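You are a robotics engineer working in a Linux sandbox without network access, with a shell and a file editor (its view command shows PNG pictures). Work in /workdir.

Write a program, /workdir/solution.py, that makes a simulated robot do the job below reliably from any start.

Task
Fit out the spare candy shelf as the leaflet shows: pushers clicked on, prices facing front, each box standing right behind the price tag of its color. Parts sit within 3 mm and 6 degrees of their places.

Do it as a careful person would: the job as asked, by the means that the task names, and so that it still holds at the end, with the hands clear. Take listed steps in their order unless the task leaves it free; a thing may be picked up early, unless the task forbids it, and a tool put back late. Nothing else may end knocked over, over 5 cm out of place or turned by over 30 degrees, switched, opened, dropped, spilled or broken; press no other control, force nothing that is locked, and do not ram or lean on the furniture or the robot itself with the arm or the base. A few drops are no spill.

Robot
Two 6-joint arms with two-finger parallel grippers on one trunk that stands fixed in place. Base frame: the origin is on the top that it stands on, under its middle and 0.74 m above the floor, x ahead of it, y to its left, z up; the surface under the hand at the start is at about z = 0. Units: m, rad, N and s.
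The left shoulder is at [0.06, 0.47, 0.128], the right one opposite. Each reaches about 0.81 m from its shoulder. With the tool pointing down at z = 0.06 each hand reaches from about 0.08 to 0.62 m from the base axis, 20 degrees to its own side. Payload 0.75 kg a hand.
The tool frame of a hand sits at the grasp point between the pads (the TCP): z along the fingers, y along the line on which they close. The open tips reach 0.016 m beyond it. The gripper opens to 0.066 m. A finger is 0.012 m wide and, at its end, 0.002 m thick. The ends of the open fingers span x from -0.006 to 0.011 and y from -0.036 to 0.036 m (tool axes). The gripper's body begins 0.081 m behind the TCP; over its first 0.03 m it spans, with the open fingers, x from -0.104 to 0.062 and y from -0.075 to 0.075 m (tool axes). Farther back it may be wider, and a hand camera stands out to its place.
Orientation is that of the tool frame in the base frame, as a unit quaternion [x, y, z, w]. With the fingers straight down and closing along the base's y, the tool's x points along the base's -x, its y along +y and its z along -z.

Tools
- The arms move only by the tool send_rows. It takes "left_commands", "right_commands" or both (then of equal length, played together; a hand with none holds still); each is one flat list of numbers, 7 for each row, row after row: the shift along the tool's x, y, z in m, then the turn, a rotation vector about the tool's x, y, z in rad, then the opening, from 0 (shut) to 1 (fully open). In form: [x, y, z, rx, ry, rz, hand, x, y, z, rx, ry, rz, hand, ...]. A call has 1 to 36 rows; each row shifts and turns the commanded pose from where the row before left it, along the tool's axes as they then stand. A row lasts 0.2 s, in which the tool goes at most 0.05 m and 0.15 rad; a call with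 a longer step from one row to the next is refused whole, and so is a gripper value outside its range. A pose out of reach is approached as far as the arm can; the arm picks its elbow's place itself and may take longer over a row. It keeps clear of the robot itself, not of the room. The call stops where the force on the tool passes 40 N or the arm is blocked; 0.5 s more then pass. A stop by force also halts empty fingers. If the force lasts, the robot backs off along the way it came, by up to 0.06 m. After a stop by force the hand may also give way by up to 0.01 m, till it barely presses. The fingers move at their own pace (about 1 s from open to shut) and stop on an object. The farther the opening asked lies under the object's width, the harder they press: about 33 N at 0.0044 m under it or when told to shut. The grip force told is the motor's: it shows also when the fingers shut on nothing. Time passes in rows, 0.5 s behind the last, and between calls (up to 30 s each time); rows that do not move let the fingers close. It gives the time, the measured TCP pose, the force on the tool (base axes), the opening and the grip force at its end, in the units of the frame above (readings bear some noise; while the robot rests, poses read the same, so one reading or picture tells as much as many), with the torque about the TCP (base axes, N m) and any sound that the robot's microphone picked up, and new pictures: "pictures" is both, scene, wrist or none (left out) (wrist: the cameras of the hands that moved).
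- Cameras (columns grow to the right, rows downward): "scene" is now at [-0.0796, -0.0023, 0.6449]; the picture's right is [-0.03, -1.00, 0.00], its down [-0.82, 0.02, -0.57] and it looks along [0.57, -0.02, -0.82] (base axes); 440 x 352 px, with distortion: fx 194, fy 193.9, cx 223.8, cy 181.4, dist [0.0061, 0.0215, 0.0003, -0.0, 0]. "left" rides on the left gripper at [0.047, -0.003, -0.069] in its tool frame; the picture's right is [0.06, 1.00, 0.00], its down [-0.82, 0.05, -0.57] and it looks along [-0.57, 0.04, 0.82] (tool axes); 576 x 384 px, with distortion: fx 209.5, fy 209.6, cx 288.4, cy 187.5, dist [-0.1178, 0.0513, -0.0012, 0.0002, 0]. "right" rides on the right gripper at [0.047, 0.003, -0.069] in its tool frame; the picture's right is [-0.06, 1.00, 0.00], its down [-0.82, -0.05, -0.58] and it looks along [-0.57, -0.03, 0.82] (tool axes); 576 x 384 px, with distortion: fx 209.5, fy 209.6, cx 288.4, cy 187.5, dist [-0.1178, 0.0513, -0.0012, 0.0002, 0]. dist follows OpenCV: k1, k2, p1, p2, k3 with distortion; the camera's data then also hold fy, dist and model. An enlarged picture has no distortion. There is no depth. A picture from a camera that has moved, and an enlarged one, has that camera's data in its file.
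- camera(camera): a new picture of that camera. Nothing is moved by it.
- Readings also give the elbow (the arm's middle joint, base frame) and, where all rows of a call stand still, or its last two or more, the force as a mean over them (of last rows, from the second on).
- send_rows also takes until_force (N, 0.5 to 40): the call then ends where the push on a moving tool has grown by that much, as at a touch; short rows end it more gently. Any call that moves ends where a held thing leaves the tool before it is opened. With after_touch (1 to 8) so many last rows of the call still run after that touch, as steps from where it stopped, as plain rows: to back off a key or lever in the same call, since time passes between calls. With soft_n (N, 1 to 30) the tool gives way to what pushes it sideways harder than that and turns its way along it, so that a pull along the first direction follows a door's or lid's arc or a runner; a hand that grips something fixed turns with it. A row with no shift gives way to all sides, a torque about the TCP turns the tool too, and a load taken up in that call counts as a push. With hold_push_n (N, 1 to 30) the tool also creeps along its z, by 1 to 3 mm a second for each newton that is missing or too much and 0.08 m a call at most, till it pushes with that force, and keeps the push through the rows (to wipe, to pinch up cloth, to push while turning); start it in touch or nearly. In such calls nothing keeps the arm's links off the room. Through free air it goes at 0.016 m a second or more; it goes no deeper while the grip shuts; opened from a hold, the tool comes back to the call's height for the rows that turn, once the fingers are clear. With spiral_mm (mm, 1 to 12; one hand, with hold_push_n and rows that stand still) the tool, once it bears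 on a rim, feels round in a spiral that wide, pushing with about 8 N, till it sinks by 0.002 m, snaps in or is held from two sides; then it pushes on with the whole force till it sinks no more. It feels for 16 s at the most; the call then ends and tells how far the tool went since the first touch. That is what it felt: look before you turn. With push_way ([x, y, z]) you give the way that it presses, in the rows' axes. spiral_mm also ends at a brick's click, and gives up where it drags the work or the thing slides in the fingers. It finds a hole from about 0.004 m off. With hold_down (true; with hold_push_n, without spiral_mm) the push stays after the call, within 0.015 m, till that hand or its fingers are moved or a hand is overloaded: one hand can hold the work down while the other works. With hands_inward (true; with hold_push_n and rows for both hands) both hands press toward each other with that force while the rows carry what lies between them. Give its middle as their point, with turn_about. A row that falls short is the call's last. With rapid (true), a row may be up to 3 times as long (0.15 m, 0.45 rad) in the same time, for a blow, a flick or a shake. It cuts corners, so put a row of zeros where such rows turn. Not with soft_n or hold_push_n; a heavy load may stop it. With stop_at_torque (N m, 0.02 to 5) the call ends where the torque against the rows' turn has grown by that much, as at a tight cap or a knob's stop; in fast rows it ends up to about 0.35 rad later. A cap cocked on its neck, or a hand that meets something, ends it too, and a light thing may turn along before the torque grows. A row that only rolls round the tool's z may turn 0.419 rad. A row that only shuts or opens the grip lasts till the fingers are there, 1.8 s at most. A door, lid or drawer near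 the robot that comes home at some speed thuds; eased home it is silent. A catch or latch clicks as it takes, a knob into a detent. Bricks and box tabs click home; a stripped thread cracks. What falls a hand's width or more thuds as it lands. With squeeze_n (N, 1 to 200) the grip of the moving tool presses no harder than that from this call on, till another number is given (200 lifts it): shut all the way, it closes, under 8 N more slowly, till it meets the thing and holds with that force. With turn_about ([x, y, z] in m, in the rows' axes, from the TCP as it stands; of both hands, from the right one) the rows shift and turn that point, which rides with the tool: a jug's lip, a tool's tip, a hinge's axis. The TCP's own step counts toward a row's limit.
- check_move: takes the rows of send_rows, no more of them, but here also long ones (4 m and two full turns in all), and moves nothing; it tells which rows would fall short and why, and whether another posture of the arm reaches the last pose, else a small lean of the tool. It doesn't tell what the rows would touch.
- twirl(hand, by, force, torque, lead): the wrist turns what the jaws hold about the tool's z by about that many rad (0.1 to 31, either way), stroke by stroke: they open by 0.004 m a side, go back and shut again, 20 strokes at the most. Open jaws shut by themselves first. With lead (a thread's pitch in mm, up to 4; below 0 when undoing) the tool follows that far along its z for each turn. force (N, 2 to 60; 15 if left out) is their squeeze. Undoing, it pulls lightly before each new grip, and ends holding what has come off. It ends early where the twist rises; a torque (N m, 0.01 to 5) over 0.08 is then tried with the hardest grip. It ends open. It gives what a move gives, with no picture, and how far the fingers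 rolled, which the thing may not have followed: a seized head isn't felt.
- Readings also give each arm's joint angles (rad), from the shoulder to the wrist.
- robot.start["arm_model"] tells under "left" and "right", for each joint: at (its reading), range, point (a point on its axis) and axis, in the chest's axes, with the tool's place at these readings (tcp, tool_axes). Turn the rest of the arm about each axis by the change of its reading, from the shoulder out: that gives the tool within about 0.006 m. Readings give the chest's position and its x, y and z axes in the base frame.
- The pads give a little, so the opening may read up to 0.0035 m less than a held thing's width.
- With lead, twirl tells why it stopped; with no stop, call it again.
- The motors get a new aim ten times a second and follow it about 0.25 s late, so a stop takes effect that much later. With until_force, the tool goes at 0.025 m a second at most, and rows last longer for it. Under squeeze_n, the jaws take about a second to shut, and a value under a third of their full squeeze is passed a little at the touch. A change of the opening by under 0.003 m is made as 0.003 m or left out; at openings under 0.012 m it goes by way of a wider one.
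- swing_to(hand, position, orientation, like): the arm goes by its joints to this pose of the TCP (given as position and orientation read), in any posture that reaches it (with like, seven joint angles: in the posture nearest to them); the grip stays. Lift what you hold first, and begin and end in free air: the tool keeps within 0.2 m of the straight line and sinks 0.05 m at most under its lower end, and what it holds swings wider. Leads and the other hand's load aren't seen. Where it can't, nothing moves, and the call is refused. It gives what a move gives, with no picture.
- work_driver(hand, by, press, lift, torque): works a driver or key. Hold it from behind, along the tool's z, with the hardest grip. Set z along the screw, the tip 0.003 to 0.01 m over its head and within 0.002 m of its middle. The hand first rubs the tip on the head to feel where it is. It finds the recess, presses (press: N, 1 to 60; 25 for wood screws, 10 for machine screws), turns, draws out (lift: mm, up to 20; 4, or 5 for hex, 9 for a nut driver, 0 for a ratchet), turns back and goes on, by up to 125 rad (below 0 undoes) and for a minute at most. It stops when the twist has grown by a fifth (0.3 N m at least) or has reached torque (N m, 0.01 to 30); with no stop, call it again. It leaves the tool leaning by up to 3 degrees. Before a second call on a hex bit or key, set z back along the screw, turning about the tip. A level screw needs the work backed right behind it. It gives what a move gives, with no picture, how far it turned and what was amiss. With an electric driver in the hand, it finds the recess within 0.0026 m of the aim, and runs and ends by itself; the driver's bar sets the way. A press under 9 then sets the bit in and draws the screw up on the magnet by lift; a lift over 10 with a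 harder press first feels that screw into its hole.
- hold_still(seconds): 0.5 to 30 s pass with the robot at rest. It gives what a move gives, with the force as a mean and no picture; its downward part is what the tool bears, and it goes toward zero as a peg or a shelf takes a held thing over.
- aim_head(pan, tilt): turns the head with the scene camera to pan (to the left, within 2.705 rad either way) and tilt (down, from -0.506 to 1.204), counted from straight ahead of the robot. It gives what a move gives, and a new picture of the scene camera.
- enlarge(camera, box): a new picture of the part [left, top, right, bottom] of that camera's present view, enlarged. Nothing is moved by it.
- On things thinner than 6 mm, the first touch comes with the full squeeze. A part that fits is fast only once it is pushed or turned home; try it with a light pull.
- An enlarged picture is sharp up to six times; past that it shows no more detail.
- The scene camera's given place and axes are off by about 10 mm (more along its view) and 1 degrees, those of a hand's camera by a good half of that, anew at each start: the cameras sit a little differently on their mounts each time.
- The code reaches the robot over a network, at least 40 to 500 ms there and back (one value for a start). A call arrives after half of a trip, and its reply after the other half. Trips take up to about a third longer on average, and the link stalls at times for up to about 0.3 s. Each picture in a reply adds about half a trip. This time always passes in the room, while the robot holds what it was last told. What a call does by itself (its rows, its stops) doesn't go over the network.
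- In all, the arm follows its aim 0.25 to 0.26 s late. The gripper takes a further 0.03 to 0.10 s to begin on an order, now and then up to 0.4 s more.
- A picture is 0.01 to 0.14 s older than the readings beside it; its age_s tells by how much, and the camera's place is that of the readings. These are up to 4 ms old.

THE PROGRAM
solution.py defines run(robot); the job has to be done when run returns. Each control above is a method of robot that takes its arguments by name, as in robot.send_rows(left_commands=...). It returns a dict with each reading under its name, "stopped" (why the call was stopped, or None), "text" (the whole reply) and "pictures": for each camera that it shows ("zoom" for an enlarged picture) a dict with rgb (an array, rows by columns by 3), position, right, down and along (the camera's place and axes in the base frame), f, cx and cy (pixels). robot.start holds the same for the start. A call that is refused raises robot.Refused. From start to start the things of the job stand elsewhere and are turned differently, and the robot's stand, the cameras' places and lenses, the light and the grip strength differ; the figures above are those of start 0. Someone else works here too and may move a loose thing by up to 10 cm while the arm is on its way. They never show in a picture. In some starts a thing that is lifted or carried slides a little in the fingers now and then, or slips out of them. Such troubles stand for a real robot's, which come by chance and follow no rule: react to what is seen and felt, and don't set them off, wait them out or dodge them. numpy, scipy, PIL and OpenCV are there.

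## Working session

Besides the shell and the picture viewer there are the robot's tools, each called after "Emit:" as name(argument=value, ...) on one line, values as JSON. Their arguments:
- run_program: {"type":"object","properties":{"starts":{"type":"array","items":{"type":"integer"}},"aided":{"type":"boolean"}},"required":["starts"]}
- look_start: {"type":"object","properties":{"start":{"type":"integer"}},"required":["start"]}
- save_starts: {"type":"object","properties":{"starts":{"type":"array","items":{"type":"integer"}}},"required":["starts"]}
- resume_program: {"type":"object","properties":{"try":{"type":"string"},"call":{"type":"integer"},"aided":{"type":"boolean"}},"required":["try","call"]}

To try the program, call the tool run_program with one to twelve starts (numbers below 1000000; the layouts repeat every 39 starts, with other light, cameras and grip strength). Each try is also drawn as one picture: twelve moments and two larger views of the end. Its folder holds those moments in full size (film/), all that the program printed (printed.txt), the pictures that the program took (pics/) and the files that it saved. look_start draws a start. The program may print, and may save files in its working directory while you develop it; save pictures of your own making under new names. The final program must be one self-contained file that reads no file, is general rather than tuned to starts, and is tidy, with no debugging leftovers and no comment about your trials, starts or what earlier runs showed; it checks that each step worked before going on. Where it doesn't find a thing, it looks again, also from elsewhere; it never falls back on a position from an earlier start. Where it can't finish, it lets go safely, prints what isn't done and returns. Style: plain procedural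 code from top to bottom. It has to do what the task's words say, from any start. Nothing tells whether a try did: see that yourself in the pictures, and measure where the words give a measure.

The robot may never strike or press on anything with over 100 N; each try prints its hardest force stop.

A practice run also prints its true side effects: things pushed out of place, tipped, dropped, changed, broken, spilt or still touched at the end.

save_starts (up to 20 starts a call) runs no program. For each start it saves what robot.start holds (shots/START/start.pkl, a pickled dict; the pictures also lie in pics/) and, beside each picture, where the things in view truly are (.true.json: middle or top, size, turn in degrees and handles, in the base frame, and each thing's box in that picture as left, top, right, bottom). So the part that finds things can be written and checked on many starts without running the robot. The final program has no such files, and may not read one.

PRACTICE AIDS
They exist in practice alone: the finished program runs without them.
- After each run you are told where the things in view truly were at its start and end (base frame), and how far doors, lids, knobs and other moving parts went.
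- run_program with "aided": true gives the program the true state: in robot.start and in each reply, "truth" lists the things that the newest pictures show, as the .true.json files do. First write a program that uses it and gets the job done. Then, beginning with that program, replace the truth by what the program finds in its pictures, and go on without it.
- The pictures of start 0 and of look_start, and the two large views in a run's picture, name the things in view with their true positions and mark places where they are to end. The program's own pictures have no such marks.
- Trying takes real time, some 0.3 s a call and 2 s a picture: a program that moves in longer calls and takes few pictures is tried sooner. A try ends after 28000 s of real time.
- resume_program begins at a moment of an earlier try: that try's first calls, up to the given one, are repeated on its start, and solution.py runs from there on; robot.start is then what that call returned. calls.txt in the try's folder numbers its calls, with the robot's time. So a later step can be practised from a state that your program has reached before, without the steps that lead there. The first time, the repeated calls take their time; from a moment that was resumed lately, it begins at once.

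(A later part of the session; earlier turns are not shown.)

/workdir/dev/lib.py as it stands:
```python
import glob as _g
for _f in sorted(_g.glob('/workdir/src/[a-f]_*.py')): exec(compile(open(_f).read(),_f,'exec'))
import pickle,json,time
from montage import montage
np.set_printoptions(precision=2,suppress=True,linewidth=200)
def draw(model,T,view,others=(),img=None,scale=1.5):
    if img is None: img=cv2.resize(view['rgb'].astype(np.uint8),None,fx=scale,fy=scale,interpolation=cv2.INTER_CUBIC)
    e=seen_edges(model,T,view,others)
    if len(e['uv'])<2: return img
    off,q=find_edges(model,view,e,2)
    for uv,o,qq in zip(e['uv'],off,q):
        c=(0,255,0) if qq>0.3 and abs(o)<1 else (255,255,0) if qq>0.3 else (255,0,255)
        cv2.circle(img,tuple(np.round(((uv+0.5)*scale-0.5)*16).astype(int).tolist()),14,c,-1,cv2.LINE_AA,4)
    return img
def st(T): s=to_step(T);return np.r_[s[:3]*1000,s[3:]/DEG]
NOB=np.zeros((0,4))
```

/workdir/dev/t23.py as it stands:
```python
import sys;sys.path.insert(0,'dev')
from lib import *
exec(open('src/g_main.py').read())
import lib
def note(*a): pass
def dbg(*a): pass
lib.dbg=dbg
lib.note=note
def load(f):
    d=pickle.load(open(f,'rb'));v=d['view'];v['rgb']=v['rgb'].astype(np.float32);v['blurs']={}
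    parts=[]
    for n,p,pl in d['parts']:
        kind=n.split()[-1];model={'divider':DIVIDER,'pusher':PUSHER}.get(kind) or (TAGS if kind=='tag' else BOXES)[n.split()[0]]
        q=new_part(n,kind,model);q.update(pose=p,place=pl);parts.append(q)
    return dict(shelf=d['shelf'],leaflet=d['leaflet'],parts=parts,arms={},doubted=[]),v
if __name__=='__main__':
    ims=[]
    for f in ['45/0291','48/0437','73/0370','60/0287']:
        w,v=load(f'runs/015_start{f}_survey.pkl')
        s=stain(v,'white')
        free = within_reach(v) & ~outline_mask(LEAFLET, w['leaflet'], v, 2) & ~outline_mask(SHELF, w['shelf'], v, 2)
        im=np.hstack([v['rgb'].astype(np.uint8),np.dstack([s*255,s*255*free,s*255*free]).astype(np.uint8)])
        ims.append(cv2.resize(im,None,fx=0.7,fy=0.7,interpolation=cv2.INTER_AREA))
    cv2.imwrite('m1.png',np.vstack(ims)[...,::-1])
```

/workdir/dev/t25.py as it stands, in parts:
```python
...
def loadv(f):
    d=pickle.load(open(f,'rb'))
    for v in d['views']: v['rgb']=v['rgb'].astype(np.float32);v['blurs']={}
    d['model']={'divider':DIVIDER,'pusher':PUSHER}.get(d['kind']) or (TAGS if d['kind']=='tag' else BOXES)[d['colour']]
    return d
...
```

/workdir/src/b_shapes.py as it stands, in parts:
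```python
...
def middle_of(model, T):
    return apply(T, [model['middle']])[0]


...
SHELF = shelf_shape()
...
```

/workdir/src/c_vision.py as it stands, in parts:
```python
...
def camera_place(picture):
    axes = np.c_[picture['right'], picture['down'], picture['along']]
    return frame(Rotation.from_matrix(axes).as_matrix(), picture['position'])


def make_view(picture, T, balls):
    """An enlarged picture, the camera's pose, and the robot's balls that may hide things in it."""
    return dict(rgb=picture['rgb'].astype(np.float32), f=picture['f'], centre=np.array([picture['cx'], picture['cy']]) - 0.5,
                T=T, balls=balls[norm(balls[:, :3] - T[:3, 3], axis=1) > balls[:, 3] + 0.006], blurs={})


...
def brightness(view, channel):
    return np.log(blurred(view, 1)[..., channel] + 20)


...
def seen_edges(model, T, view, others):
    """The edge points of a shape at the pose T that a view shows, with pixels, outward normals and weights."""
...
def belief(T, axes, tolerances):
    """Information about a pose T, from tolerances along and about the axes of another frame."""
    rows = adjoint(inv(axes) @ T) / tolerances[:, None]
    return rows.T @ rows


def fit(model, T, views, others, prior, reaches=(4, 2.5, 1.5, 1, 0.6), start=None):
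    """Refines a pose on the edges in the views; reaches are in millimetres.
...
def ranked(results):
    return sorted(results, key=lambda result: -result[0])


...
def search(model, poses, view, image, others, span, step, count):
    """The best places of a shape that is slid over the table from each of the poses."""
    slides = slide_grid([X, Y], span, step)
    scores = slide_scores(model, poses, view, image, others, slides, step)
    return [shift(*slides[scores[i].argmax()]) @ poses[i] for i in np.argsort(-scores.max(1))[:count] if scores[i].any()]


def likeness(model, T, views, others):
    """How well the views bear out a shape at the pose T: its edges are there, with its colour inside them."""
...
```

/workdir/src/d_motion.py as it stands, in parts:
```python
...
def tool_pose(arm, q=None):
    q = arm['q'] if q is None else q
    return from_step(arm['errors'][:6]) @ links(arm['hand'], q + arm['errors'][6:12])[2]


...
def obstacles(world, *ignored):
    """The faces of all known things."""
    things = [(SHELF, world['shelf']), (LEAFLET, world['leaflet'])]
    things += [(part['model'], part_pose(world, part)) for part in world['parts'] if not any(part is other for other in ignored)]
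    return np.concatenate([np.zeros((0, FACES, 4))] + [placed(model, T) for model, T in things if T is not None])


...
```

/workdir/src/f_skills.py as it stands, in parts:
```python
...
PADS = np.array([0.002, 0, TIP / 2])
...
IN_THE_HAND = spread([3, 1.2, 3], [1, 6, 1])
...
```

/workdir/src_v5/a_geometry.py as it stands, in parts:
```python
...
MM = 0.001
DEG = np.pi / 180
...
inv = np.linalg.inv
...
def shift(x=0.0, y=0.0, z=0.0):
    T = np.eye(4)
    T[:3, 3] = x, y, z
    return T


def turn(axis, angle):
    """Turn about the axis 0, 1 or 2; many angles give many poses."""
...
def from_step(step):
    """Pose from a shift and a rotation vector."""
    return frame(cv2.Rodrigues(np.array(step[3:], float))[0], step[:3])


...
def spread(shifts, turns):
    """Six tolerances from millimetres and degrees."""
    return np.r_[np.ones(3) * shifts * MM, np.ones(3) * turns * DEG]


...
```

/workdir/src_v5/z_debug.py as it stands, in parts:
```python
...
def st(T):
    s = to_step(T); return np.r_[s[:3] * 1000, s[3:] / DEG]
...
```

```bash
cd /workdir && cat dev/t25.py | head -30; cat > dev/t59.py <<'E'
from t25 import *
rng=np.random.default_rng(0)
for f in sorted(glob.glob('runs/%s*/*_grip.pkl'%sys.argv[1])):
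    d=loadv(f)
    if d['kind']!='box':continue
    a=[a for a in d['arms'].values() if a['holds']][0];pads=tool_pose(a)@shift(*PADS);model,views,others=d['model'],d['views'],d['others']
    s0=likeness(model,d['T'],views,others);res=[]
    for k in range(25):
        e=pads@shift(*rng.uniform(-1,1,3)*[0.006,0.002,0.006])@turn(1,rng.uniform(-.06,.06))@turn(0,rng.uniform(-.02,.02))@turn(2,rng.uniform(-.02,.02))@inv(pads)@d['T']
        T=fit(model,e,views,others,belief(e,pads,IN_THE_HAND),(3,2,1.2,0.8,0.6))[0]
        res.append((likeness(model,T,views,others),T))
    s,T=ranked(res)[0]
    print(f[5:],d['colour'],len(views),'%.2f -> %.2f'%(s0,s),st(inv(d['T'])@T),np.round([likeness(model,d['T'],[v],others)*10 for v in views],1),np.round([likeness(model,T,[v],others)*10 for v in views],1),flush=True)
E
python3 dev/t59.py 023_start136
```

```text
from t23 import *
import glob
def loadv(f):
    d=pickle.load(open(f,'rb'))
    for v in d['views']: v['rgb']=v['rgb'].astype(np.float32);v['blurs']={}
    d['model']={'divider':DIVIDER,'pusher':PUSHER}.get(d['kind']) or (TAGS if d['kind']=='tag' else BOXES)[d['colour']]
    return d
if __name__=='__main__':
    rows=[]
    for run in ('015_start31','015_start50'):
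        best={}
        for f in sorted(glob.glob(f'runs/{run}/*_grip.pkl')):
            d=loadv(f)
            if d['kind'] not in('tag','box'):continue
            m=d['model'];lo,hi=m['corners'].min(0),m['corners'].max(0)
            for v in d['views']:
              for T in (d['T'],d['T']@turn(2,np.pi))[:1+(d['kind']=='box')]:
                g=np.array([(lo[0],y,z) for z in np.linspace(hi[2],0,200) for y in np.linspace(hi[1],lo[1],200)])
                P=apply(T,g);eye=v['T'][:3,3];c=unit(P.mean(0)-eye)@T[:3,0]
                s=c*(~behind_balls(v['balls'],eye,P[::97])).mean()**2
                k=d['kind'],d['colour']
                if s>best.get(k,(0,))[0]:best[k]=s,sample(v['rgb'],pixels(v,P).reshape(200,200,2))
        rows.append(np.hstack([best[k][1] for k in sorted(best)]))
    w,v=load(sorted(glob.glob('runs/015_start31/*_survey.pkl'))[-1]);r=[]
    for p in sorted(w['parts'][5:],key=lambda p:(p['kind'],p['model']['colour'])):
        m=p['model'];lo,hi=m['corners'].min(0),m['corners'].max(0)
        g=np.array([(lo[0],y,z) for z in np.linspace(hi[2],0,200) for y in np.linspace(hi[1],lo[1],200)])
        r.append(sample(v['rgb'],pixels(v,apply(p['pose'],g)).reshape(200,200,2)))
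    cv2.imwrite('m1.png',np.vstack(rows+[np.hstack(r)])[...,::-1])
023_start136/1105_grip.pkl yellow 3 0.46 -> 0.47 [ 0.39  0.55  0.69 -0.22  1.15 -0.1 ] [1.6 5.9 3.6] [0.8 5.8 4.6]
023_start136/1115_grip.pkl yellow 3 0.51 -> 0.51 [-0.01 -0.02  0.01 -0.01 -0.01  0.06] [2.  4.9 6. ] [2.  4.8 6. ]
023_start136/1170_grip.pkl yellow 3 0.50 -> 0.50 [-0.01 -0.    0.   -0.    0.    0.05] [2.6 5.8 5. ] [2.6 5.8 5. ]
023_start136/1190_grip.pkl yellow 3 0.50 -> 0.50 [ 0.99  1.27  1.53  1.   -0.87  1.17] [1.5 5.7 4.6] [1.9 5.3 5.2]
023_start136/1335_grip.pkl yellow 3 0.47 -> 0.48 [-0.3  -0.02 -0.17  0.03  0.25  0.24] [1.5 5.8 4. ] [1.6 5.8 4.1]
023_start136/1380_grip.pkl yellow 3 0.47 -> 0.49 [-0.69  0.02 -0.51 -0.6   1.94  0.17] [1.3 4.9 5.4] [1.1 5.7 5. ]
023_start136/1385_grip.pkl yellow 3 0.51 -> 0.51 [ 0.14  0.09  0.03  0.06 -0.09  0.01] [1.5 5.2 6.4] [1.6 5.2 6.4]
023_start136/1460_grip.pkl yellow 3 0.44 -> 0.50 [-0.44 -0.49 -0.79  0.17 -1.13 -0.17] [1.3 5.6 5. ] [1.6 5.8 5.1]
023_start136/1480_grip.pkl yellow 3 0.48 -> 0.48 [-0.29 -0.31 -0.43  0.74 -1.42  0.24] [1.1 5.1 5.2] [1.6 5.  5.2]
023_start136/1495_grip.pkl yellow 3 0.48 -> 0.48 [ 0.01 -0.01  0.02 -0.01 -0.01  0.05] [1.1 5.2 5.1] [1.1 5.2 5.1]
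023_start136/1510_grip.pkl yellow 3 0.44 -> 0.47 [-0.33 -0.47 -0.72  0.25 -1.27 -0.36] [1.4 5.6 4.6] [1.9 5.8 3.9]
023_start136/1565_grip.pkl yellow 3 0.46 -> 0.45 [ 0.12  0.19  0.08  0.28 -0.05 -0.07] [1.7 5.6 4.7] [1.6 5.6 4.8]
023_start136/1625_grip.pkl yellow 3 0.48 -> 0.48 [ 0.1   0.05  0.03  0.05 -0.05 -0.1 ] [0.9 5.6 4.8] [0.9 5.6 4.7]
023_start136/1690_grip.pkl yellow 3 0.48 -> 0.48 [-0.15 -0.03 -0.03 -0.05  0.12  0.36] [0.6 5.8 4.1] [0.7 5.8 4.1]
023_start136/1815_grip.pkl yellow 3 0.45 -> 0.45 [ 0.1   0.06  0.07  0.04 -0.06 -0.03] [1.6 5.4 3.8] [1.7 5.5 3.8]
023_start136/1835_grip.pkl yellow 3 0.48 -> 0.48 [-0.01 -0.06 -0.02 -0.04 -0.01 -0.06] [3.9 5.2 3.7] [3.9 5.1 3.7]
023_start136/1925_grip.pkl yellow 3 0.49 -> 0.49 [ 0.   -0.11 -0.04 -0.07  0.01 -0.14] [3.1 5.3 5. ] [3.1 5.3 4.9]
023_start136/1945_grip.pkl yellow 3 0.41 -> 0.44 [-0.13 -0.42 -0.56  0.17 -1.29 -0.4 ] [1.5 5.6 2.7] [1.6 5.9 3.4]
```

```bash
cd /workdir && cat > dev/t60.py <<'E'
from t25 import *
rng=np.random.default_rng(0)
for f in sorted(glob.glob('runs/%s*/*_grip.pkl'%sys.argv[1]))[::int(sys.argv[2])]:
    d=loadv(f);shelf=d['shelf'];out=[]
    mid=shift(*middle_of(d['model'],d['T']))
    for v in d['views']:
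        prior=belief(shelf,mid,spread(4,1.5));res=[]
        s0=fit(SHELF,shelf,[v],d['rest'],prior,(1.2,0.8,0.6))[1]
        for k in range(10):
            e=mid@from_step(rng.normal(size=6)*spread(3,0.7))@inv(mid)@shelf
            T,s,_=fit(SHELF,shelf,[v],d['rest'],prior,(6,4,3,2,1.2,0.8,0.6),e);res.append((s,T))
        s,T=ranked(res)[0]
        out.append('%.2f->%.2f %s'%(s0,s,np.round(st(inv(mid)@T@inv(shelf)@mid),1) if s>s0+0.03 else ''))
    print(f[5:],d['kind'],' | '.join(out),flush=True)
E
python3 dev/t60.py 023_start136 2; sed -n 1,30p runs/023_start136/log.txt; cat src/e_find.py
```

```text
023_start136/0075_grip.pkl divider 0.83->0.83  | 0.84->0.84  | 0.86->0.86 
023_start136/0103_grip.pkl divider 0.81->0.81  | 0.80->0.80  | 0.90->0.90 
023_start136/0133_grip.pkl divider 0.82->0.82  | 0.77->0.77  | 0.87->0.87 
023_start136/0177_grip.pkl divider 0.67->0.67  | 0.58->0.58  | 0.79->0.79 
023_start136/0230_grip.pkl pusher 0.77->0.79  | 0.83->0.83  | 0.80->0.80 
023_start136/0420_grip.pkl tag 0.78->0.78  | 0.92->0.92 
023_start136/0490_grip.pkl tag 0.77->0.77  | 0.85->0.85 
023_start136/0550_grip.pkl tag 0.75->0.75  | 0.23->0.79 [-1.7 -1.6  1.3  0.   0.7 -0.3] | 0.87->0.87 
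023_start136/1115_grip.pkl box 0.69->0.69  | 0.37->0.92 [-0.3 -5.3 -0.1 -0.6  0.2  0.4] | 0.78->0.79 
023_start136/1190_grip.pkl box 0.68->0.68  | 0.37->0.91 [-0.3 -5.3  0.1 -0.7  0.3  0.3] | 0.89->0.89 
023_start136/1380_grip.pkl box 0.69->0.69  | 0.38->0.90 [-0.3 -4.8 -0.4 -0.6  0.2  0.3] | 0.74->0.87 [-0.3 -0.3 -1.5  1.  -0.  -0.1]
023_start136/1460_grip.pkl box 0.69->0.71  | 0.38->0.93 [-1.8 -4.8 -0.2 -0.9  0.2  0.3] | 0.67->0.78 [ 3.   0.4 -2.   0.4  0.3 -0.3]
023_start136/1495_grip.pkl box 0.67->0.67  | 0.37->0.92 [-0.3 -5.4  0.  -0.7  0.2  0.3] | 0.70->0.86 [-0.3 -0.2 -1.   1.   0.1 -0.1]
023_start136/1565_grip.pkl box 0.69->0.69  | 0.38->0.92 [-1.6 -4.9 -0.3 -0.8  0.1  0.3] | 0.77->0.79 
023_start136/1690_grip.pkl box 0.68->0.68  | 0.38->0.91 [-0.3 -5.3 -0.2 -0.7  0.1  0.3] | 0.67->0.73 [ 3.   0.2 -2.6  0.6  0.4 -0. ]
023_start136/1835_grip.pkl box 0.67->0.67  | 0.38->0.93 [-2.1 -5.8  0.1 -0.9  0.2  0.3] | 0.79->0.83 [ 3.1  0.2 -1.7  0.4  0.3 -0.3]
023_start136/1945_grip.pkl box 0.65->0.66  | 0.38->0.93 [-1.8 -5.2 -0.4 -0.8  0.2  0.2] | 0.87->0.88 
leaflet 0.82
['red', 'green', 'yellow'] [146.7 302.1   0.3   0.1  -0.1   0.1]
   read red price tag [11.5 25.3 27.8] [71.7 22.1 60.1] [1. 1. 1. 1.]
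   read green price tag [ 9.9 19.4 17.8] [58.6 51.6 77.4] [1. 1. 1. 1.]
   read yellow price tag [ 6.1 17.1 15.4] [70.9 74.3 88.4] [1. 1. 1. 1.]
    shelf 0.81 [-0.  0. -0.]
   sight 0.83 [-14.3 -16.4  14.2  -6.2   2.8   3.7]
   sight 0.85 [-1.2 -1.9  1.  -0.5 -0.9  0.6]
   sight 0.67 [ 4.4 -1.3  3.3 -0.5 -0.4  0.2]
   sight 0.84 [-0.1  1.2 -0.3  0.1 -0.1 -0.1]
   sight 0.80 [ 2.   2.  -1.7 -0.1 -0.6  0.2]
   sight 0.84 [-0.2 -0.6  0.4 -0.   0.2 -0.1]
calibrated 6 6 1.9383247603483618 [ 5.  -6.3  1.3] 69.3
    shelf 0.81 [-0. -0.  0.]
   sight 0.82 [23.  -5.9 -9.5 -2.7 -5.3  3.5]
   sight 0.88 [-5.8  5.8  0.8 -0.1  0.5  0. ]
   sight 0.90 [-0.1 -1.1 -0.6 -0.5  0.  -0.2]
   sight 0.82 [ 1.1 -0.   0.1  0.2  0.1  0.1]
   sight 0.88 [-0.9  0.5  0.  -0.1 -0.1 -0.1]
   sight 0.81 [ 0.9 -0.8 -1.1 -0.2 -0.2 -0.1]
   sight 0.86 [-0.4 -0.2 -0.2 -0.1 -0.  -0.1]
   sight 0.89 [-0.3  0.3 -0.2  0.1 -0.   0.1]
calibrated 8 8 1.4258656714481939 [ 9.4 -5.9  5.8] 122.3
    shelf 0.81 [-0.  0.  0.]
PLAN divider 1.7 [('left', 34)] 122.3
   0062_take divider like 0.80 moved [-0.2 -0.2  1.1 -0.2 -0.  -0.7] 129.1
   0064_take divider like 0.80 moved [-5.7  0.5  2.   0.8  0.5 -0. ] 131.5
   closed 0.002 [ 1.   0.4  1.2 -0.1  0.1 -0. ]
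    shelf 0.82 [0. 0. 0.]
    view scene 0.83 [ 0.1 -0.1 -0.2  0.   0.1  0. ]


# ---------------------------------------------------------------- looking

CLEAR_RAY = unit(np.array([0, -0.37, 1]))
GROUNDED = spread([15, 15, 1], [0.7, 0.7, 10])
SLIDING = spread([8, 8, 0.02], [0.01, 0.01, 3])
FLIPS = np.array([np.eye(4), turn(2, np.pi), turn(0, np.pi), turn(1, np.pi)])
PLAIN = 0.1


def camera_pose(world, camera):
    return world['scene'] if camera == 'scene' else tool_pose(world['arms'][camera]) @ camera_mount(world['arms'][camera])


def all_balls(world):
    return np.concatenate([robot_balls(arm) for arm in world['arms'].values()])


def enlarged(world, camera, box):
    picture = world['robot'].enlarge(camera=camera, box=[float(edge) for edge in box])['pictures']['zoom']
    return make_view(picture, camera_pose(world, camera), all_balls(world))


def look(world, camera, points, margin=0.012):
    """An enlarged view of the room round these points."""
    lens = world['robot'].start['pictures'][camera]
    size = np.array(lens['rgb'].shape[1::-1])
    local = apply(inv(camera_pose(world, camera)), points)
    local[:, 2] = np.maximum(local[:, 2], 0.03)
    flat = np.clip(local[:, :2] / local[:, 2:], -1.3, 1.3)
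    square = (flat ** 2).sum(1, keepdims=True)
    uv = flat * (1 + lens['dist'][0] * square + lens['dist'][1] * square ** 2) * lens['f'] + [lens['cx'], lens['cy']]
    rim = margin * lens['f'] / np.median(local[:, 2])
    low, high = np.clip(uv.min(0) - rim, 0, size), np.clip(uv.max(0) + rim, 0, size)
    half = size / 2 * np.clip(((high - low) / size).max(), 1 / 6, 0.85)
    middle = np.clip((low + high) / 2, half, size - half)
    return enlarged(world, camera, [*(middle - half), *(middle + half)])


def table_view(world):
    """The whole table from the head, joined from enlarged pictures."""
    lens = world['robot'].start['pictures']['scene']
    width, height = lens['rgb'].shape[1::-1]
    corner = np.array([0.03 * width, 0.15 * height])
    picture = dict(rgb=np.zeros((int(1.9 * height), int(2.8 * width), 3), np.float32), f=3 * lens['f'],
                   cx=3 * (lens['cx'] - corner[0]), cy=3 * (lens['cy'] - corner[1]))
    view = make_view(picture, world['scene'], all_balls(world))
    for place in itertools.product(range(3), range(2)):
        low = corner + np.array(place) * [width, height] * 0.305
        tile = enlarged(world, 'scene', [*low, *(low + np.array([width, height]) / 3)])
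        scale = view['f'] / tile['f']
        cv2.warpAffine(tile['rgb'][3:-3, 3:-3], np.c_[np.eye(2) * scale, view['centre'] - scale * (tile['centre'] - 3)],
                       view['rgb'].shape[1::-1], view['rgb'], cv2.INTER_LINEAR, cv2.BORDER_TRANSPARENT)
    return view


def within_reach(view):
    """The pixels that show the table where the arms can work."""
    height, width = view['rgb'].shape[:2]
    ground = at_height(view, np.mgrid[:width, :height].T.astype(float), 0.03)
    return (ground[..., 0] > 0.02) & (ground[..., 0] < 0.64) & (abs(ground[..., 1]) < 0.56)


def level(T):
    return shift(*T[:2, 3]) @ turn(2, np.arctan2(T[1, 0], T[0, 0]))


def fit_shelf(guesses, view, others, tolerances, reaches):
    """The best fit of the shelf that these guesses lead to, and the share of its edges that were found."""
    fits = [fit(SHELF, T, [view], others, belief(T, T, tolerances), reaches)[:2] for T in guesses]
    return max(fits, key=lambda result: result[1], default=(None, 0))


def find_shelf(world, view, tolerances, least):
    """The shelf's pose as the head sees it with at least that share of its edges, or None."""
    patch = cv2.morphologyEx(((stain(view, 'grey') > 0.5) & within_reach(view)).astype(np.uint8), cv2.MORPH_CLOSE, np.ones((9, 9)))
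    depth = cv2.distanceTransform(np.pad(patch, 1), cv2.DIST_L2, 3)[1:-1, 1:-1]
    others = obstacles(world)[len(SHELF['planes']):]
    for uv in peaks(depth, 60, 0, 6):
        poses = shift(*at_height(view, uv, 0.01)[:2]) @ turn(2, np.arange(-60, 61, 3) * DEG)
        guesses = search(SHELF, poses, view, brightness(view, 0), others, 0.14, 0.004, 4)
        T, share = fit_shelf(guesses, view, others, tolerances, (8, 6, 4, 3, 2, 1.5))
        if share > 0.35:
            guesses = [level(T) @ shift(x * MM, y * MM, T[2, 3]) for x in (-8, 0, 8) for y in LANES]
            T = fit_shelf([T] + guesses, view, others, tolerances, (6, 4, 3, 2, 1.5))[0]
            T, share = fit_shelf([T], look(world, 'scene', apply(T, SHELF['corners'])), others, tolerances, (4, 2.5, 1.5, 1, 0.6))
            if share > least:
                return T
    return None


def follow_shelf(world):
    """Looks where the shelf stands now. What has been set into it goes along."""
    shelf, others = world['shelf'], obstacles(world)[len(SHELF['planes']):]
    view = look(world, 'scene', apply(shelf, SHELF['corners']), 0.03)
    T, share = fit_shelf([shelf], view, others, SLIDING, (2, 1.2, 0.8, 0.6))
    if share < 0.6:
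        guesses = search(SHELF, shelf @ turn(2, np.arange(-12, 13) * DEG), view, brightness(view, 0), others, 0.04, 0.002, 4)
        T, share = fit_shelf([T] + guesses, view, others, SLIDING, (3, 2, 1.2, 0.8, 0.6))
    note('    shelf %.2f' % share, st(inv(shelf) @ T)[[0, 1, 5]])  #dbg
    if share < 0.4:
        T = find_shelf(world, table_view(world), SLIDING, 0.5)
    if T is None:
        raise RuntimeError('the shelf is not to be seen')
    world['shelf'] = level(T)
    for part in world['parts']:
        if part['place']:
            part['pose'] = world['shelf'] @ inv(shelf) @ part['pose']


def leaflet_match(view, T):
    """How well a view, from -1 to 1, shows the leaflet's pictures where they belong if it stands at the pose T."""
    y, z = np.meshgrid(np.arange(-205, 206, 5), np.arange(5, 261, 5))
    ink = sum(darkness * (abs(y - across) < width / 2) * (abs(z - up) < height / 2)
              for across, up, width, height, darkness in LEAFLET_PICTURES)
    face = cv2.GaussianBlur(sample(brightness(view, 1), pixels(view, apply(T, np.dstack([LEAFLET_LEAN * z, y, z]) * MM))), (0, 0), 1.5)
    return float(unit((ink.mean() - ink).ravel()) @ unit((face - face.mean()).ravel()))


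def find_leaflet(world, view):
    """Looks where the leaflet stands, unless the head's view still shows it where it was."""
    if world['leaflet'] is not None and leaflet_match(view, world['leaflet']) > 0.7:
        return
    others, guesses = placed(SHELF, world['shelf']), []
    for x, y in itertools.product(np.arange(0.2, 0.71, 0.1), np.arange(-0.4, 0.41, 0.1)):
        poses = shift(x, y) @ turn(2, np.arange(-30, 31, 3) * DEG)
        for image in (stain(view, 'white'), 3 * brightness(view, 2)):
            guesses += search(LEAFLET, poses, view, image, others, 0.055, 0.005, 1)
    fits = [fit(LEAFLET, T, [view], others, belief(T, T, spread([30, 30, 1], [0.2, 0.5, 6])), (12, 8, 5, 3, 2))[0] for T in guesses]
    match, T = ranked([(0, None)] + [(leaflet_match(view, T), T) for T in fits])[0]
    note('leaflet %.2f' % match)  #dbg
    if match > 0.62:
        world['leaflet'] = T


def read_leaflet(world):
    """The colours from left to right in the leaflet's picture of the finished shelf from above, or None."""
    panel = np.array([[(LEAFLET_LEAN * z, y, z) for y in np.arange(-0.04, -0.205, -0.001)] for z in np.arange(0.005, 0.08, 0.001)])
    panel = apply(world['leaflet'], panel.reshape(-1, 3))
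    view = look(world, 'scene', panel)
    uv = pixels(view, panel).reshape(75, -1, 2)
    amounts = {colour: (sample(stain(view, colour), uv) > 0.6).sum(0) for colour in TINTS}
    if min(amount.sum() for amount in amounts.values()) < 60:
        return None
    return sorted(amounts, key=lambda colour: np.convolve(amounts[colour], np.ones(20), 'same').argmax())


def unexplained(world, part, view):
    """The pixels in reach that show neither the leaflet, nor another part, nor the robot."""
    known = outline_mask(LEAFLET, world['leaflet'], view, 2).astype(np.uint8)
    for other in world['parts']:
        if other is not part and other['pose'] is not None:
            known |= outline_mask(other['model'], other['pose'], view, 2)
    for ball in moved(inv(view['T']), view['balls']):
        if ball[2] > 0.2:
            cv2.circle(known, project(view, ball[:3]).astype(int).tolist(), int((ball[3] + 0.015) * view['f'] / ball[2]), 1, -1)
    return within_reach(view) & (known == 0)


def changes(part, view):
    """The pixels of the head's view that have changed since it last showed the part; all of them, if it never did."""
    if part['backdrop'] is None:
        return np.ones(view['rgb'].shape[:2], bool)
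    change = np.log((blurred(view, 1) + 20) / (part['backdrop'] + np.float32(20)))
    return norm(change - np.median(change[::5, ::5], (0, 1)), axis=2) > 0.17


def has_room(world, part, T):
    """Can the part be at the pose T, without reaching into anything or being one with another part?"""
    model = part['model']
    points = apply(T, model['points'])
    twins = [other['pose'] for other in world['parts'] if other is not part and other['model'] is model and other['pose'] is not None]
    return (min(plane_distance(obstacles(world, part), points).min(), points[:, 2].min() + 0.003) > -0.003
            and all(np.median(plane_distance(placed(model, twin), points)) > 0.004 for twin in twins))


def standing_poses(world, part, view):
    """Where the head's view may show a part standing beside the shelf as it was laid out: pairs of likeness and pose."""
    model, others = part['model'], obstacles(world, part)
    free = unexplained(world, part, view) & ~outline_mask(SHELF, world['shelf'], view, 2)
    if model is DIVIDER:
        guesses = line_guesses(view, free, [TRAY_FLOOR + 0.058], [0])
    else:
        guesses = blob_guesses(model, model['rests'][:2 if model is PUSHER else 1], view, blobs(model, view, free, 6), others)
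    return [(score, T) for score, T in best_poses(model, guesses, [view], others, GROUNDED) if has_room(world, part, T)]


def note_found(part, T):
    if part['kind'] != 'pusher' and T[0, 0] < 0:
        T = T @ turn(2, np.pi)
    part.update(pose=T, unread=part['kind'] == 'tag' or (part['kind'] == 'box' and part['fallen']))


def doubt(world, part):
    """Gives up a part's pose. The head alone isn't trusted again about that spot."""
    world['doubted'].append(middle_of(part['model'], part['pose']))
    part.update(pose=None, backdrop=None)


def read_print(world, part, view):
    """Tells by its print which side of a tag or box is the front and, if it has fallen, which is the top."""
    model, arm = part['model'], holder(world, part)
    middle = shift(*model['middle'])
    for flip in (middle @ FLIPS @ inv(middle))[:4 if part['fallen'] else 2] if part['unread'] else []:
        busy, purity = print_bands(model, part_pose(world, part) @ flip, view, obstacles(world, part))
        if part['kind'] == 'tag':
            right = busy[1] > PLAIN and (not part['fallen'] or busy[2] > 2.2 * busy[0])
        else:
            right = (purity[0] - purity[2]) * (-1 if model is BOXES['green'] else 1) > 0.1
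        if right:
            note('   read', part['name'], busy * 100, purity * 100, np.diag(flip))  #dbg
            part.update(pose=part['pose'] @ flip, unread=False)
            if arm:
                arm['grip'] = arm['grip'] @ flip
            return


def survey(world, view):
    """Follows the loose parts that are still about where they were, and looks for the rest."""
    loose = [part for part in world['parts'] if not part['place']]
    backdrop = blurred(view, 1).astype(np.uint8)
    for part in loose:
        if part['pose'] is not None and changes(part, view)[outline_mask(part['model'], part['pose'], view, 2)].mean() > 0.05:
            found = best_poses(part['model'], [part['pose']], [view], obstacles(world, part), GROUNDED)
            part['pose'] = found[0][1] if found and found[0][0] > 0.46 and not part['fallen'] else None
    for part in sorted(loose, key=lambda part: -part['model']['size']) * 2:
        for score, T in standing_poses(world, part, view)[:1] if part['pose'] is None and not part['fallen'] else []:
            if score > 0.52 and all(norm(middle_of(part['model'], T) - spot) > 0.012 for spot in world['doubted']):
                note_found(part, T)
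    for part in loose:
        if part['pose'] is not None:
            part['backdrop'] = backdrop
            if not part['fallen']:
                read_print(world, part, view)


# ---------------------------------------------------------------- learning where the hands truly are

ERROR_SIZES = np.r_[spread([20, 20, 4], [0.3, 0.3, 1.5]), np.array([0.7, 0.4, 0.4, 2.5, 1.5, 2.5]) * DEG, spread([3, 3, 8], 0.5)]
SIGHTS = [(0, 15, 0, 0.3), (-25, 30, -80, 0.27), (-20, 45, -150, 0.25), (0, 45, -40, 0.32), (25, 25, 60, 0.24),
          (-30, 35, 130, 0.26), (-50, 30, 30, 0.24), (0, 10, 0, 0.22)]


def sighting(world, arm, target, bearing, lean, roll, distance):
    """Joint angles at which the hand's camera sees the target past the fingers, or None. Angles are in degrees."""
    way = target - SHOULDER[arm['hand']]
    mirror = SIDE[arm['hand']] * DEG
    R = turn(2, np.arctan2(way[1], way[0]) + bearing * mirror) @ turn(1, -lean * DEG) @ DOWN @ turn(2, roll * mirror)
    q = joints_for(arm, shift(*target) @ R @ shift(*-apply(arm['mount'], [CLEAR_RAY * distance])[0]))
    return q if joint_room(q) > 0 and clearance(world, arm, q[None], False)[0] > 0.03 else None


def sight_shelf(world, arm, wide):
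    """Where the hand's camera sees the shelf, and the weights of that measure; None if it doesn't."""
    shelf, others = world['shelf'], obstacles(world)[len(SHELF['planes']):]
    view = enlarged(world, arm['hand'], [60, 0, 516, 280] if wide else [110, 0, 466, 200])
    guesses = search(SHELF, shelf @ turn(2, np.arange(-8, 9, 2) * DEG), view, brightness(view, 0), others, 0.06 if wide else 0.03, 0.004, 3)
    shifts = [(-8, 0), (8, 0)] + [(0, LANES[0]), (0, LANES[2])] * wide
    guesses += [T @ shift(x * MM, y * MM) for T in guesses[:1] for x, y in shifts] + [shelf]
    fits = [fit(SHELF, T, [view], others, belief(T, T, spread(20, 5)), (10, 8, 6, 4, 3, 2)) for T in guesses]
    T = max(fits, key=lambda result: result[1] - 2 * norm(result[0][:3, 3] - shelf[:3, 3]))[0]
    T, share, information = fit(SHELF, T, [view], others, belief(T, T, spread(20, 5)), (2, 1.5, 1, 0.6))
    note('   sight %.2f' % share, st(inv(shelf) @ T))  #dbg
    if share < 0.5 or norm(T[:3, 3] - shelf[:3, 3]) > (0.07 if wide else 0.035):
        return None
    return inv(view['T']) @ T, np.linalg.cholesky(inv(inv(information) + np.diag(spread(0.1, 0.04) ** 2))).T


def sights_misfit(errors, arm, shelf, sights):
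    trial = dict(arm, errors=errors)
    return np.concatenate([weight @ to_step(inv(tool_pose(trial, q) @ camera_mount(trial) @ seen) @ shelf)
                           for q, seen, weight in sights] + [errors / ERROR_SIZES])


def calibrate(world, arm, first):
    """Looks at the shelf from several sides and fits the arm's errors to where it shows. True if that worked."""
    follow_shelf(world)
    sights, tried = [], 0
    arm['errors'] = np.r_[world['arms'][OTHER[arm['hand']]]['errors'][:2], np.zeros(16)]
    for sight in SIGHTS[first:] + SIGHTS[:first]:
        q = sighting(world, arm, world['shelf'][:3, 3], *sight)
        if q is not None and tried - len(sights) < 3:
            travel(world, arm, q)
            seen, tried = sight_shelf(world, arm, not sights), tried + 1
            if seen:
                more = sights + [(arm['q'], *seen)]
                result = least_squares(sights_misfit, arm['errors'], x_scale=ERROR_SIZES, method='lm', args=(arm, world['shelf'], more))
                if np.sqrt(np.mean(result.fun ** 2)) < 2.8:
                    sights, arm['errors'] = more, result.x
    travel(world, arm, PARKED)
    note('calibrated', len(sights), tried, np.sqrt(np.mean(sights_misfit(arm['errors'], arm, world['shelf'], sights) ** 2)), arm['errors'][:3] * 1000, CLOCK[0])  #dbg
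    return len(sights) >= max(4, tried - 2)


# ---------------------------------------------------------------- seeking a part that is lost

def look_down(world, spot, radius, views):
    """A view of a spot from the nearer hand that can get over it, far from where these views were taken; None if neither can."""
    for arm in sorted(world['arms'].values(), key=lambda arm: norm(SHOULDER[arm['hand']] - spot)):
        sights = world['chance'].uniform([-80, 0, -120], [60, 45, 120], (30, 3))
        choices = [q for q in (sighting(world, arm, spot, *sight, 0.17 + 0.8 * radius) for sight in sights) if q is not None]
        if choices:
            eyes = (tool_pose(arm, np.array(choices)) @ camera_mount(arm))[:, :3, 3]
            set_grip(world, arm, OPENING)
            travel(world, arm, choices[np.argmax(sum(norm(eyes - view['T'][:3, 3], axis=1) for view in views))])
            return look(world, arm['hand'], spot[None], radius)
    return None


def lying_poses(world, part, view, head, hints):
    """Poses of a part, however it lies, that a hand's view bears out, the best first."""
    model, others = part['model'], obstacles(world, part)
    if model is DIVIDER:
        new = cv2.dilate(changes(part, head).astype(np.float32), np.ones((13, 13)))
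        poses = line_guesses(view, within_reach(view), (0.005, 0.022, 0.042, 0.062), np.arange(-90, 91, 30) * DEG)
        poses = [T for T in poses if sample(new, pixels(head, apply(T, model['points'][::12]))[None]).mean() > 0.6]
        guesses = search(model, poses, view, brightness(view, 2), others, 0.003, 0.003, 40) if poses else []
    else:
        guesses = blob_guesses(model, leaning_poses(model), view, blobs(model, view, unexplained(world, part, view), 2), others)
    poses = []
    for _, T in best_poses(model, hints + guesses, [view], others, spread(25, 20)):
        if has_room(world, part, T) and all(plane_distance(placed(model, pose), apply(T, model['corners'])).max() > 0.002 for pose in poses):
            poses.append(T)
    return poses[:12]


def borne_out(world, part, poses, views, head):
    """The poses, refined, with a score of how well the hands' views and the head's bear them out. A tilted one needs more proof."""
    model, others, results = part['model'], obstacles(world, part), []
    for _, T in best_poses(model, poses, views + [head], others, spread(8, 8), 0):
        scores = [best_poses(model, [T], [view], others, spread(0.5, 0.2), 0)[0][0] for view in views + [head]]
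        tilted = all(rest[2, :3] @ T[2, :3] < np.cos(10 * DEG) for rest in model['rests'])
        if has_room(world, part, T):
            results.append((min(scores[:-1]) + scores[-1] / 2 - 0.13 * tilted, T))
    dbg(world, 'seek', part, ranked(results)[0][1] if results else np.eye(4), views, ' '.join(f'{s:.2f} {st(T)}' for s, T in ranked(results)[:2]))  #dbg
    return ranked(results)


def seek(world, part, head):
    """Looks for a part with the hands' cameras, from two sides: where the head sees something new or like it, then all over."""
    model, free = part['model'], unexplained(world, part, head) & changes(part, head)
    hints = [T for score, T in standing_poses(world, part, head)[:1] if score > 0.36]
    news = peaks(cv2.GaussianBlur(free * 1.0, (0, 0), 30), 70, 0.01, 3) if model is DIVIDER else blobs(model, head, free, 2)
    near = model['size'] / 2 + 0.025
    spots = [middle_of(model, T) for T in hints if not part['fallen']] + [at_height(head, uv, 0.02) for uv in news] + world['doubted'][-1:]
    for spot, radius in [(spot, near) for spot in spots] + [(spot, 0.14) for spot in apply(world['shelf'], np.outer((0, 0.28, -0.28), Y))]:
        note('SEEK', part['name'], spot * 1000)  #dbg
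        views, poses = [], hints
        while len(views) < 2:
            view = look_down(world, spot, radius, views)
            found = borne_out(world, part, poses + lying_poses(world, part, view, head, poses), views + [view], head) if view else []
            if not found or found[0][0] < (0.62 if views else 0.5):
                break
            views, poses = views + [view], [T for _, T in found[:8]]
            spot, radius = middle_of(model, poses[0]), near
        else:
            part.update(fallen=part['fallen'] or poses[0][2, 2] < 0.95, backdrop=blurred(head, 1).astype(np.uint8))
            note_found(part, poses[0])
            for view in views:
                read_print(world, part, view)
            return
```

```bash
cd /workdir && cat > dev/t61.py <<'E'
import re,glob,numpy as np,sys
S={'scene':[],'left':[],'right':[]};si=[];
for f in sorted(glob.glob('runs/02[13]*/log.txt')+glob.glob('runs/018*/log.txt')):
    t=open(f).read()
    loc={'left':[],'right':[],'scene':[]}
    for c,s in re.findall(r'view (\w+) ([\d.]+)',t):S[c].append(float(s));loc[c].append(float(s))
    sg=[float(x) for x in re.findall(r'sight ([\d.]+)',t)];si+=sg
    print(f[5:-8],[(a,b,c[:4]) for a,b,c in re.findall(r'calibrated (\d) (\d) ([\d.]+)',t)],'minsight',sorted(sg)[:2],{c:(len(v),int((np.array(v)<0.55).sum())) for c,v in loc.items()})
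for c,v in S.items():print(c,np.histogram(v,np.arange(0,1.01,0.1))[0])
print(np.histogram(si,np.arange(0,1.01,0.05))[0])
E
python3 dev/t61.py
```

```text
018_start18 [('7', '7', '0.98'), ('8', '8', '0.82')] minsight [0.76, 0.79] {'left': (39, 0), 'right': (39, 1), 'scene': (39, 0)}
018_start2 [('8', '8', '0.76'), ('8', '8', '0.95')] minsight [0.8, 0.82] {'left': (38, 0), 'right': (38, 0), 'scene': (38, 0)}
018_start20 [('7', '7', '1.16'), ('8', '8', '1.00')] minsight [0.78, 0.8] {'left': (40, 0), 'right': (40, 0), 'scene': (40, 0)}
018_start21 [('7', '7', '0.88'), ('7', '7', '0.73')] minsight [0.72, 0.8] {'left': (38, 0), 'right': (38, 0), 'scene': (38, 0)}
018_start22 [('8', '8', '0.96'), ('7', '7', '0.66')] minsight [0.61, 0.79] {'left': (40, 0), 'right': (40, 0), 'scene': (40, 0)}
018_start29 [('7', '7', '0.81'), ('8', '8', '0.81')] minsight [0.72, 0.8] {'left': (39, 0), 'right': (39, 0), 'scene': (39, 0)}
018_start3 [('8', '8', '0.72'), ('8', '8', '0.85')] minsight [0.77, 0.78] {'left': (44, 0), 'right': (44, 0), 'scene': (44, 0)}
018_start30 [('8', '8', '1.13'), ('8', '8', '1.19')] minsight [0.72, 0.81] {'left': (40, 0), 'right': (40, 0), 'scene': (40, 0)}
018_start33 [('8', '8', '0.87'), ('8', '8', '0.84')] minsight [0.75, 0.76] {'left': (43, 0), 'right': (43, 0), 'scene': (43, 0)}
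018_start36 [('7', '7', '0.96'), ('8', '8', '1.18')] minsight [0.77, 0.79] {'left': (38, 0), 'right': (38, 0), 'scene': (38, 0)}
018_start37 [('7', '7', '0.85'), ('7', '7', '0.84')] minsight [0.77, 0.8] {'left': (39, 2), 'right': (39, 1), 'scene': (39, 0)}
018_start38 [('8', '8', '0.73'), ('8', '8', '0.80')] minsight [0.73, 0.8] {'left': (41, 0), 'right': (41, 0), 'scene': (41, 0)}
021_start117 [('7', '7', '0.73'), ('8', '8', '0.85')] minsight [0.8, 0.8] {'left': (39, 0), 'right': (39, 1), 'scene': (39, 0)}
021_start118 [('8', '8', '1.01'), ('8', '8', '0.79')] minsight [0.78, 0.78] {'left': (49, 0), 'right': (49, 0), 'scene': (49, 0)}
021_start121 [('8', '8', '0.95'), ('7', '7', '1.08')] minsight [0.77, 0.81] {'left': (38, 0), 'right': (38, 0), 'scene': (38, 0)}
021_start122 [('7', '7', '0.87'), ('8', '8', '1.33')] minsight [0.71, 0.8] {'left': (42, 0), 'right': (42, 0), 'scene': (42, 0)}
021_start123 [('8', '8', '0.97'), ('7', '7', '0.72')] minsight [0.75, 0.76] {'left': (42, 0), 'right': (42, 0), 'scene': (42, 0)}
021_start124 [('7', '7', '1.18'), ('8', '8', '0.83')] minsight [0.69, 0.76] {'left': (43, 1), 'right': (43, 0), 'scene': (43, 0)}
021_start125 [('7', '7', '0.96'), ('8', '8', '0.74')] minsight [0.75, 0.76] {'left': (38, 0), 'right': (38, 1), 'scene': (38, 0)}
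021_start126 [('7', '7', '0.68'), ('7', '7', '0.75')] minsight [0.81, 0.81] {'left': (49, 0), 'right': (49, 0), 'scene': (49, 0)}
021_start127 [('8', '8', '0.98'), ('8', '8', '0.66')] minsight [0.82, 0.82] {'left': (39, 0), 'right': (39, 0), 'scene': (39, 0)}
021_start128 [('8', '8', '0.90'), ('8', '8', '0.84')] minsight [0.78, 0.8] {'left': (38, 0), 'right': (38, 0), 'scene': (38, 0)}
021_start129 [('8', '8', '0.78'), ('8', '8', '2.26')] minsight [0.8, 0.81] {'left': (43, 0), 'right': (43, 0), 'scene': (43, 0)}
021_start130 [('8', '8', '0.79'), ('8', '8', '0.65')] minsight [0.73, 0.8] {'left': (40, 0), 'right': (40, 0), 'scene': (40, 0)}
023_start131 [('7', '7', '1.62'), ('8', '8', '0.80')] minsight [0.8, 0.82] {'left': (40, 2), 'right': (40, 0), 'scene': (40, 0)}
023_start132 [('8', '8', '1.30'), ('8', '8', '0.87')] minsight [0.72, 0.79] {'left': (41, 0), 'right': (41, 0), 'scene': (41, 0)}
023_start133 [('8', '8', '1.01'), ('8', '8', '0.83')] minsight [0.73, 0.8] {'left': (40, 0), 'right': (40, 0), 'scene': (40, 0)}
023_start134 [('6', '6', '0.86'), ('8', '8', '1.01')] minsight [0.79, 0.8] {'left': (40, 0), 'right': (40, 0), 'scene': (40, 0)}
023_start136 [('6', '6', '1.93'), ('8', '8', '1.42')] minsight [0.67, 0.8] {'left': (151, 137), 'right': (151, 0), 'scene': (151, 1)}
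023_start140 [('8', '8', '0.87'), ('8', '8', '0.83')] minsight [0.78, 0.82] {'left': (38, 0), 'right': (38, 0), 'scene': (38, 0)}
023_start141 [('8', '8', '0.74'), ('8', '8', '0.99')] minsight [0.77, 0.79] {'left': (88, 23), 'right': (88, 74), 'scene': (88, 21)}
023_start142 [('8', '8', '0.76'), ('8', '8', '0.85')] minsight [0.77, 0.79] {'left': (38, 0), 'right': (38, 0), 'scene': (38, 0)}
023_start143 [('7', '7', '0.98'), ('8', '8', '1.53')] minsight [0.71, 0.82] {'left': (40, 0), 'right': (40, 0), 'scene': (40, 0)}
023_start144 [('8', '8', '1.25'), ('8', '8', '1.34')] minsight [0.77, 0.78] {'left': (45, 0), 'right': (45, 1), 'scene': (45, 0)}
023_start145 [('7', '7', '0.66'), ('8', '8', '0.81')] minsight [0.77, 0.79] {'left': (49, 1), 'right': (49, 0), 'scene': (49, 0)}
023_start148 [('8', '8', '0.85'), ('8', '8', '0.73')] minsight [0.78, 0.8] {'left': (43, 0), 'right': (43, 0), 'scene': (43, 0)}
scene [  0   0   0   0  15  50 321 802 443   1]
left [  0  20  22  92  22  29 243 716 467  21]
right [  0   0   0   0  48  49 198 672 636  29]
[  0   0   0   0   0   0   0   0   0   0   0   0   1   2   9  44 244 203
  49   0]
```

```bash
cd /workdir && sed -n 1,45p runs/023_start136/calls.txt | cut -c1-150; ls runs/023_start136/pics | head -50 | tr '\n' ' '; cat dev/t23.py | head -30
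```

```text
1 4.2 s send_rows
2 8.2 s send_rows
3 9.4 s aim_head
4 9.5 s enlarge
5 9.6 s enlarge
6 9.8 s enlarge
7 10.0 s enlarge
8 10.1 s enlarge
9 10.2 s enlarge
10 11.0 s enlarge
11 21.6 s enlarge
12 21.7 s enlarge
13 21.9 s enlarge
14 22.0 s enlarge
15 22.2 s enlarge
16 22.3 s enlarge
17 22.4 s enlarge
18 38.5 s enlarge
19 43.2 s send_rows
20 43.3 s enlarge
21 47.4 s send_rows
22 47.5 s enlarge
23 50.6 s send_rows
24 50.7 s enlarge
25 55.4 s send_rows
26 55.5 s enlarge
27 59.2 s send_rows
28 59.2 s enlarge
29 63.8 s send_rows
30 63.8 s enlarge
31 69.3 s send_rows
32 69.3 s enlarge
33 73.4 s send_rows
34 73.5 s enlarge
35 77.3 s send_rows
36 77.4 s enlarge
37 81.7 s send_rows
38 81.8 s enlarge
39 86.8 s send_rows
40 86.9 s enlarge
41 91.6 s send_rows
42 91.7 s enlarge
43 100.0 s send_rows
44 101.6 s send_rows
45 101.7 s enlarge
000_left.json 000_left.png 000_right.json 000_right.png 000_scene.json 000_scene.png 004_scene.json 004_scene.png 005_zoom.json 005_zoom.png 006_zoom.json 006_zoom.png 007_zoom.json 007_zoom.png 008_zoom.json 008_zoom.png 009_zoom.json 009_zoom.png 010_zoom.json 010_zoom.png 011_zoom.json 011_zoom.png 012_zoom.json 012_zoom.png 014_zoom.json 014_zoom.png 015_zoom.json 015_zoom.png 016_zoom.json 016_zoom.png 017_zoom.json 017_zoom.png 018_zoom.json 018_zoom.png 019_zoom.json 019_zoom.png 020_zoom.json 020_zoom.png 023_zoom.json 023_zoom.png 026_zoom.json 026_zoom.png 028_zoom.json 028_zoom.png 031_zoom.json 031_zoom.png 033_zoom.json 033_zoom.png 036_zoom.json 036_zoom.png import sys;sys.path.insert(0,'dev')
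from lib import *
exec(open('src/g_main.py').read())
import lib
def note(*a): pass
def dbg(*a): pass
lib.dbg=dbg
lib.note=note
def load(f):
    d=pickle.load(open(f,'rb'));v=d['view'];v['rgb']=v['rgb'].astype(np.float32);v['blurs']={}
    parts=[]
    for n,p,pl in d['parts']:
        kind=n.split()[-1];model={'divider':DIVIDER,'pusher':PUSHER}.get(kind) or (TAGS if kind=='tag' else BOXES)[n.split()[0]]
        q=new_part(n,kind,model);q.update(pose=p,place=pl);parts.append(q)
    return dict(shelf=d['shelf'],leaflet=d['leaflet'],parts=parts,arms={},doubted=[]),v
if __name__=='__main__':
    ims=[]
    for f in ['45/0291','48/0437','73/0370','60/0287']:
        w,v=load(f'runs/015_start{f}_survey.pkl')
        s=stain(v,'white')
        free = within_reach(v) & ~outline_mask(LEAFLET, w['leaflet'], v, 2) & ~outline_mask(SHELF, w['shelf'], v, 2)
        im=np.hstack([v['rgb'].astype(np.uint8),np.dstack([s*255,s*255*free,s*255*free]).astype(np.uint8)])
        ims.append(cv2.resize(im,None,fx=0.7,fy=0.7,interpolation=cv2.INTER_AREA))
    cv2.imwrite('m1.png',np.vstack(ims)[...,::-1])
```

```bash
cd /workdir && cat > dev/t62.py <<'E'
from t25 import *
import json
w,v0=load(sorted(glob.glob('runs/023_start136/*_survey.pkl'))[0])
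shelf=w['shelf'];rng=np.random.default_rng(0);ims=[]
others=obstacles(w)[len(SHELF['planes']):]
for n in (23,26,28,31,33,36):
    j=json.load(open('runs/023_start136/pics/%03d_zoom.json'%n));j['rgb']=cv2.imread('runs/023_start136/pics/%03d_zoom.png'%n)[...,::-1]
    v=make_view(j,camera_place(j),np.zeros((0,4)))
    g=search(SHELF, shelf @ turn(2, np.arange(-10, 11, 2) * DEG), v, brightness(v, 0), others, 0.06, 0.004, 4)
    g+=[T@shift(x*MM,y*MM) for T in g[:1] for x in (-8,0,8) for y in (-6,0,6)]
    R=[]
    for T in g:
        T,s1,_=fit(SHELF,T,[v],others,belief(T,T,spread(20,5)),(10,8,6,4,3,2))
        T,s,_=fit(SHELF,T,[v],others,belief(T,T,spread(20,5)),(2,1.5,1,.6));R.append((s,T,s1))
    print(n,['%.2f/%.2f'%(s1,s) for s,T,s1 in R])
    im=np.ascontiguousarray(j['rgb']);e=seen_edges(SHELF,ranked(R)[0][1],v,others)
    for uv in e['uv']:cv2.circle(im,tuple(np.round(uv).astype(int).tolist()),0,(0,255,0))
    ims.append(im)
cv2.imwrite('m1.png',np.vstack([np.hstack(ims[:3]),np.hstack(ims[3:])])[...,::-1])
E
python3 dev/t62.py
```

```text
23 ['0.74/0.74', '0.63/0.63', '0.74/0.74', '0.74/0.74', '0.16/0.16', '0.18/0.18', '0.18/0.18', '0.74/0.74', '0.74/0.74', '0.74/0.74', '0.44/0.52', '0.52/0.64', '0.42/0.50']
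26 ['0.26/0.25', '0.24/0.24', '0.22/0.23', '0.19/0.19', '0.09/0.10', '0.17/0.17', '0.10/0.10', '0.23/0.28', '0.26/0.25', '0.14/0.14', '0.15/0.17', '0.24/0.24', '0.14/0.14']
28 ['0.31/0.31', '0.14/0.14', '0.16/0.16', '0.16/0.16', '0.20/0.20', '0.20/0.21', '0.15/0.15', '0.31/0.31', '0.31/0.31', '0.17/0.17', '0.26/0.26', '0.26/0.26', '0.18/0.18']
31 ['0.76/0.76', '0.76/0.76', '0.76/0.76', '0.17/0.23', '0.17/0.17', '0.76/0.76', '0.26/0.26', '0.76/0.76', '0.76/0.76', '0.76/0.76', '0.37/0.38', '0.43/0.42', '0.20/0.20']
33 ['0.12/0.12', '0.16/0.16', '0.19/0.19', '0.17/0.17', '0.09/0.09', '0.10/0.10', '0.11/0.11', '0.13/0.14', '0.12/0.12', '0.13/0.13', '0.11/0.12', '0.12/0.12', '0.12/0.12']
36 ['0.19/0.20', '0.20/0.20', '0.30/0.31', '0.18/0.19', '0.09/0.09', '0.10/0.10', '0.17/0.17', '0.27/0.28', '0.19/0.20', '0.78/0.78', '0.22/0.22', '0.48/0.51', '0.78/0.78']
```

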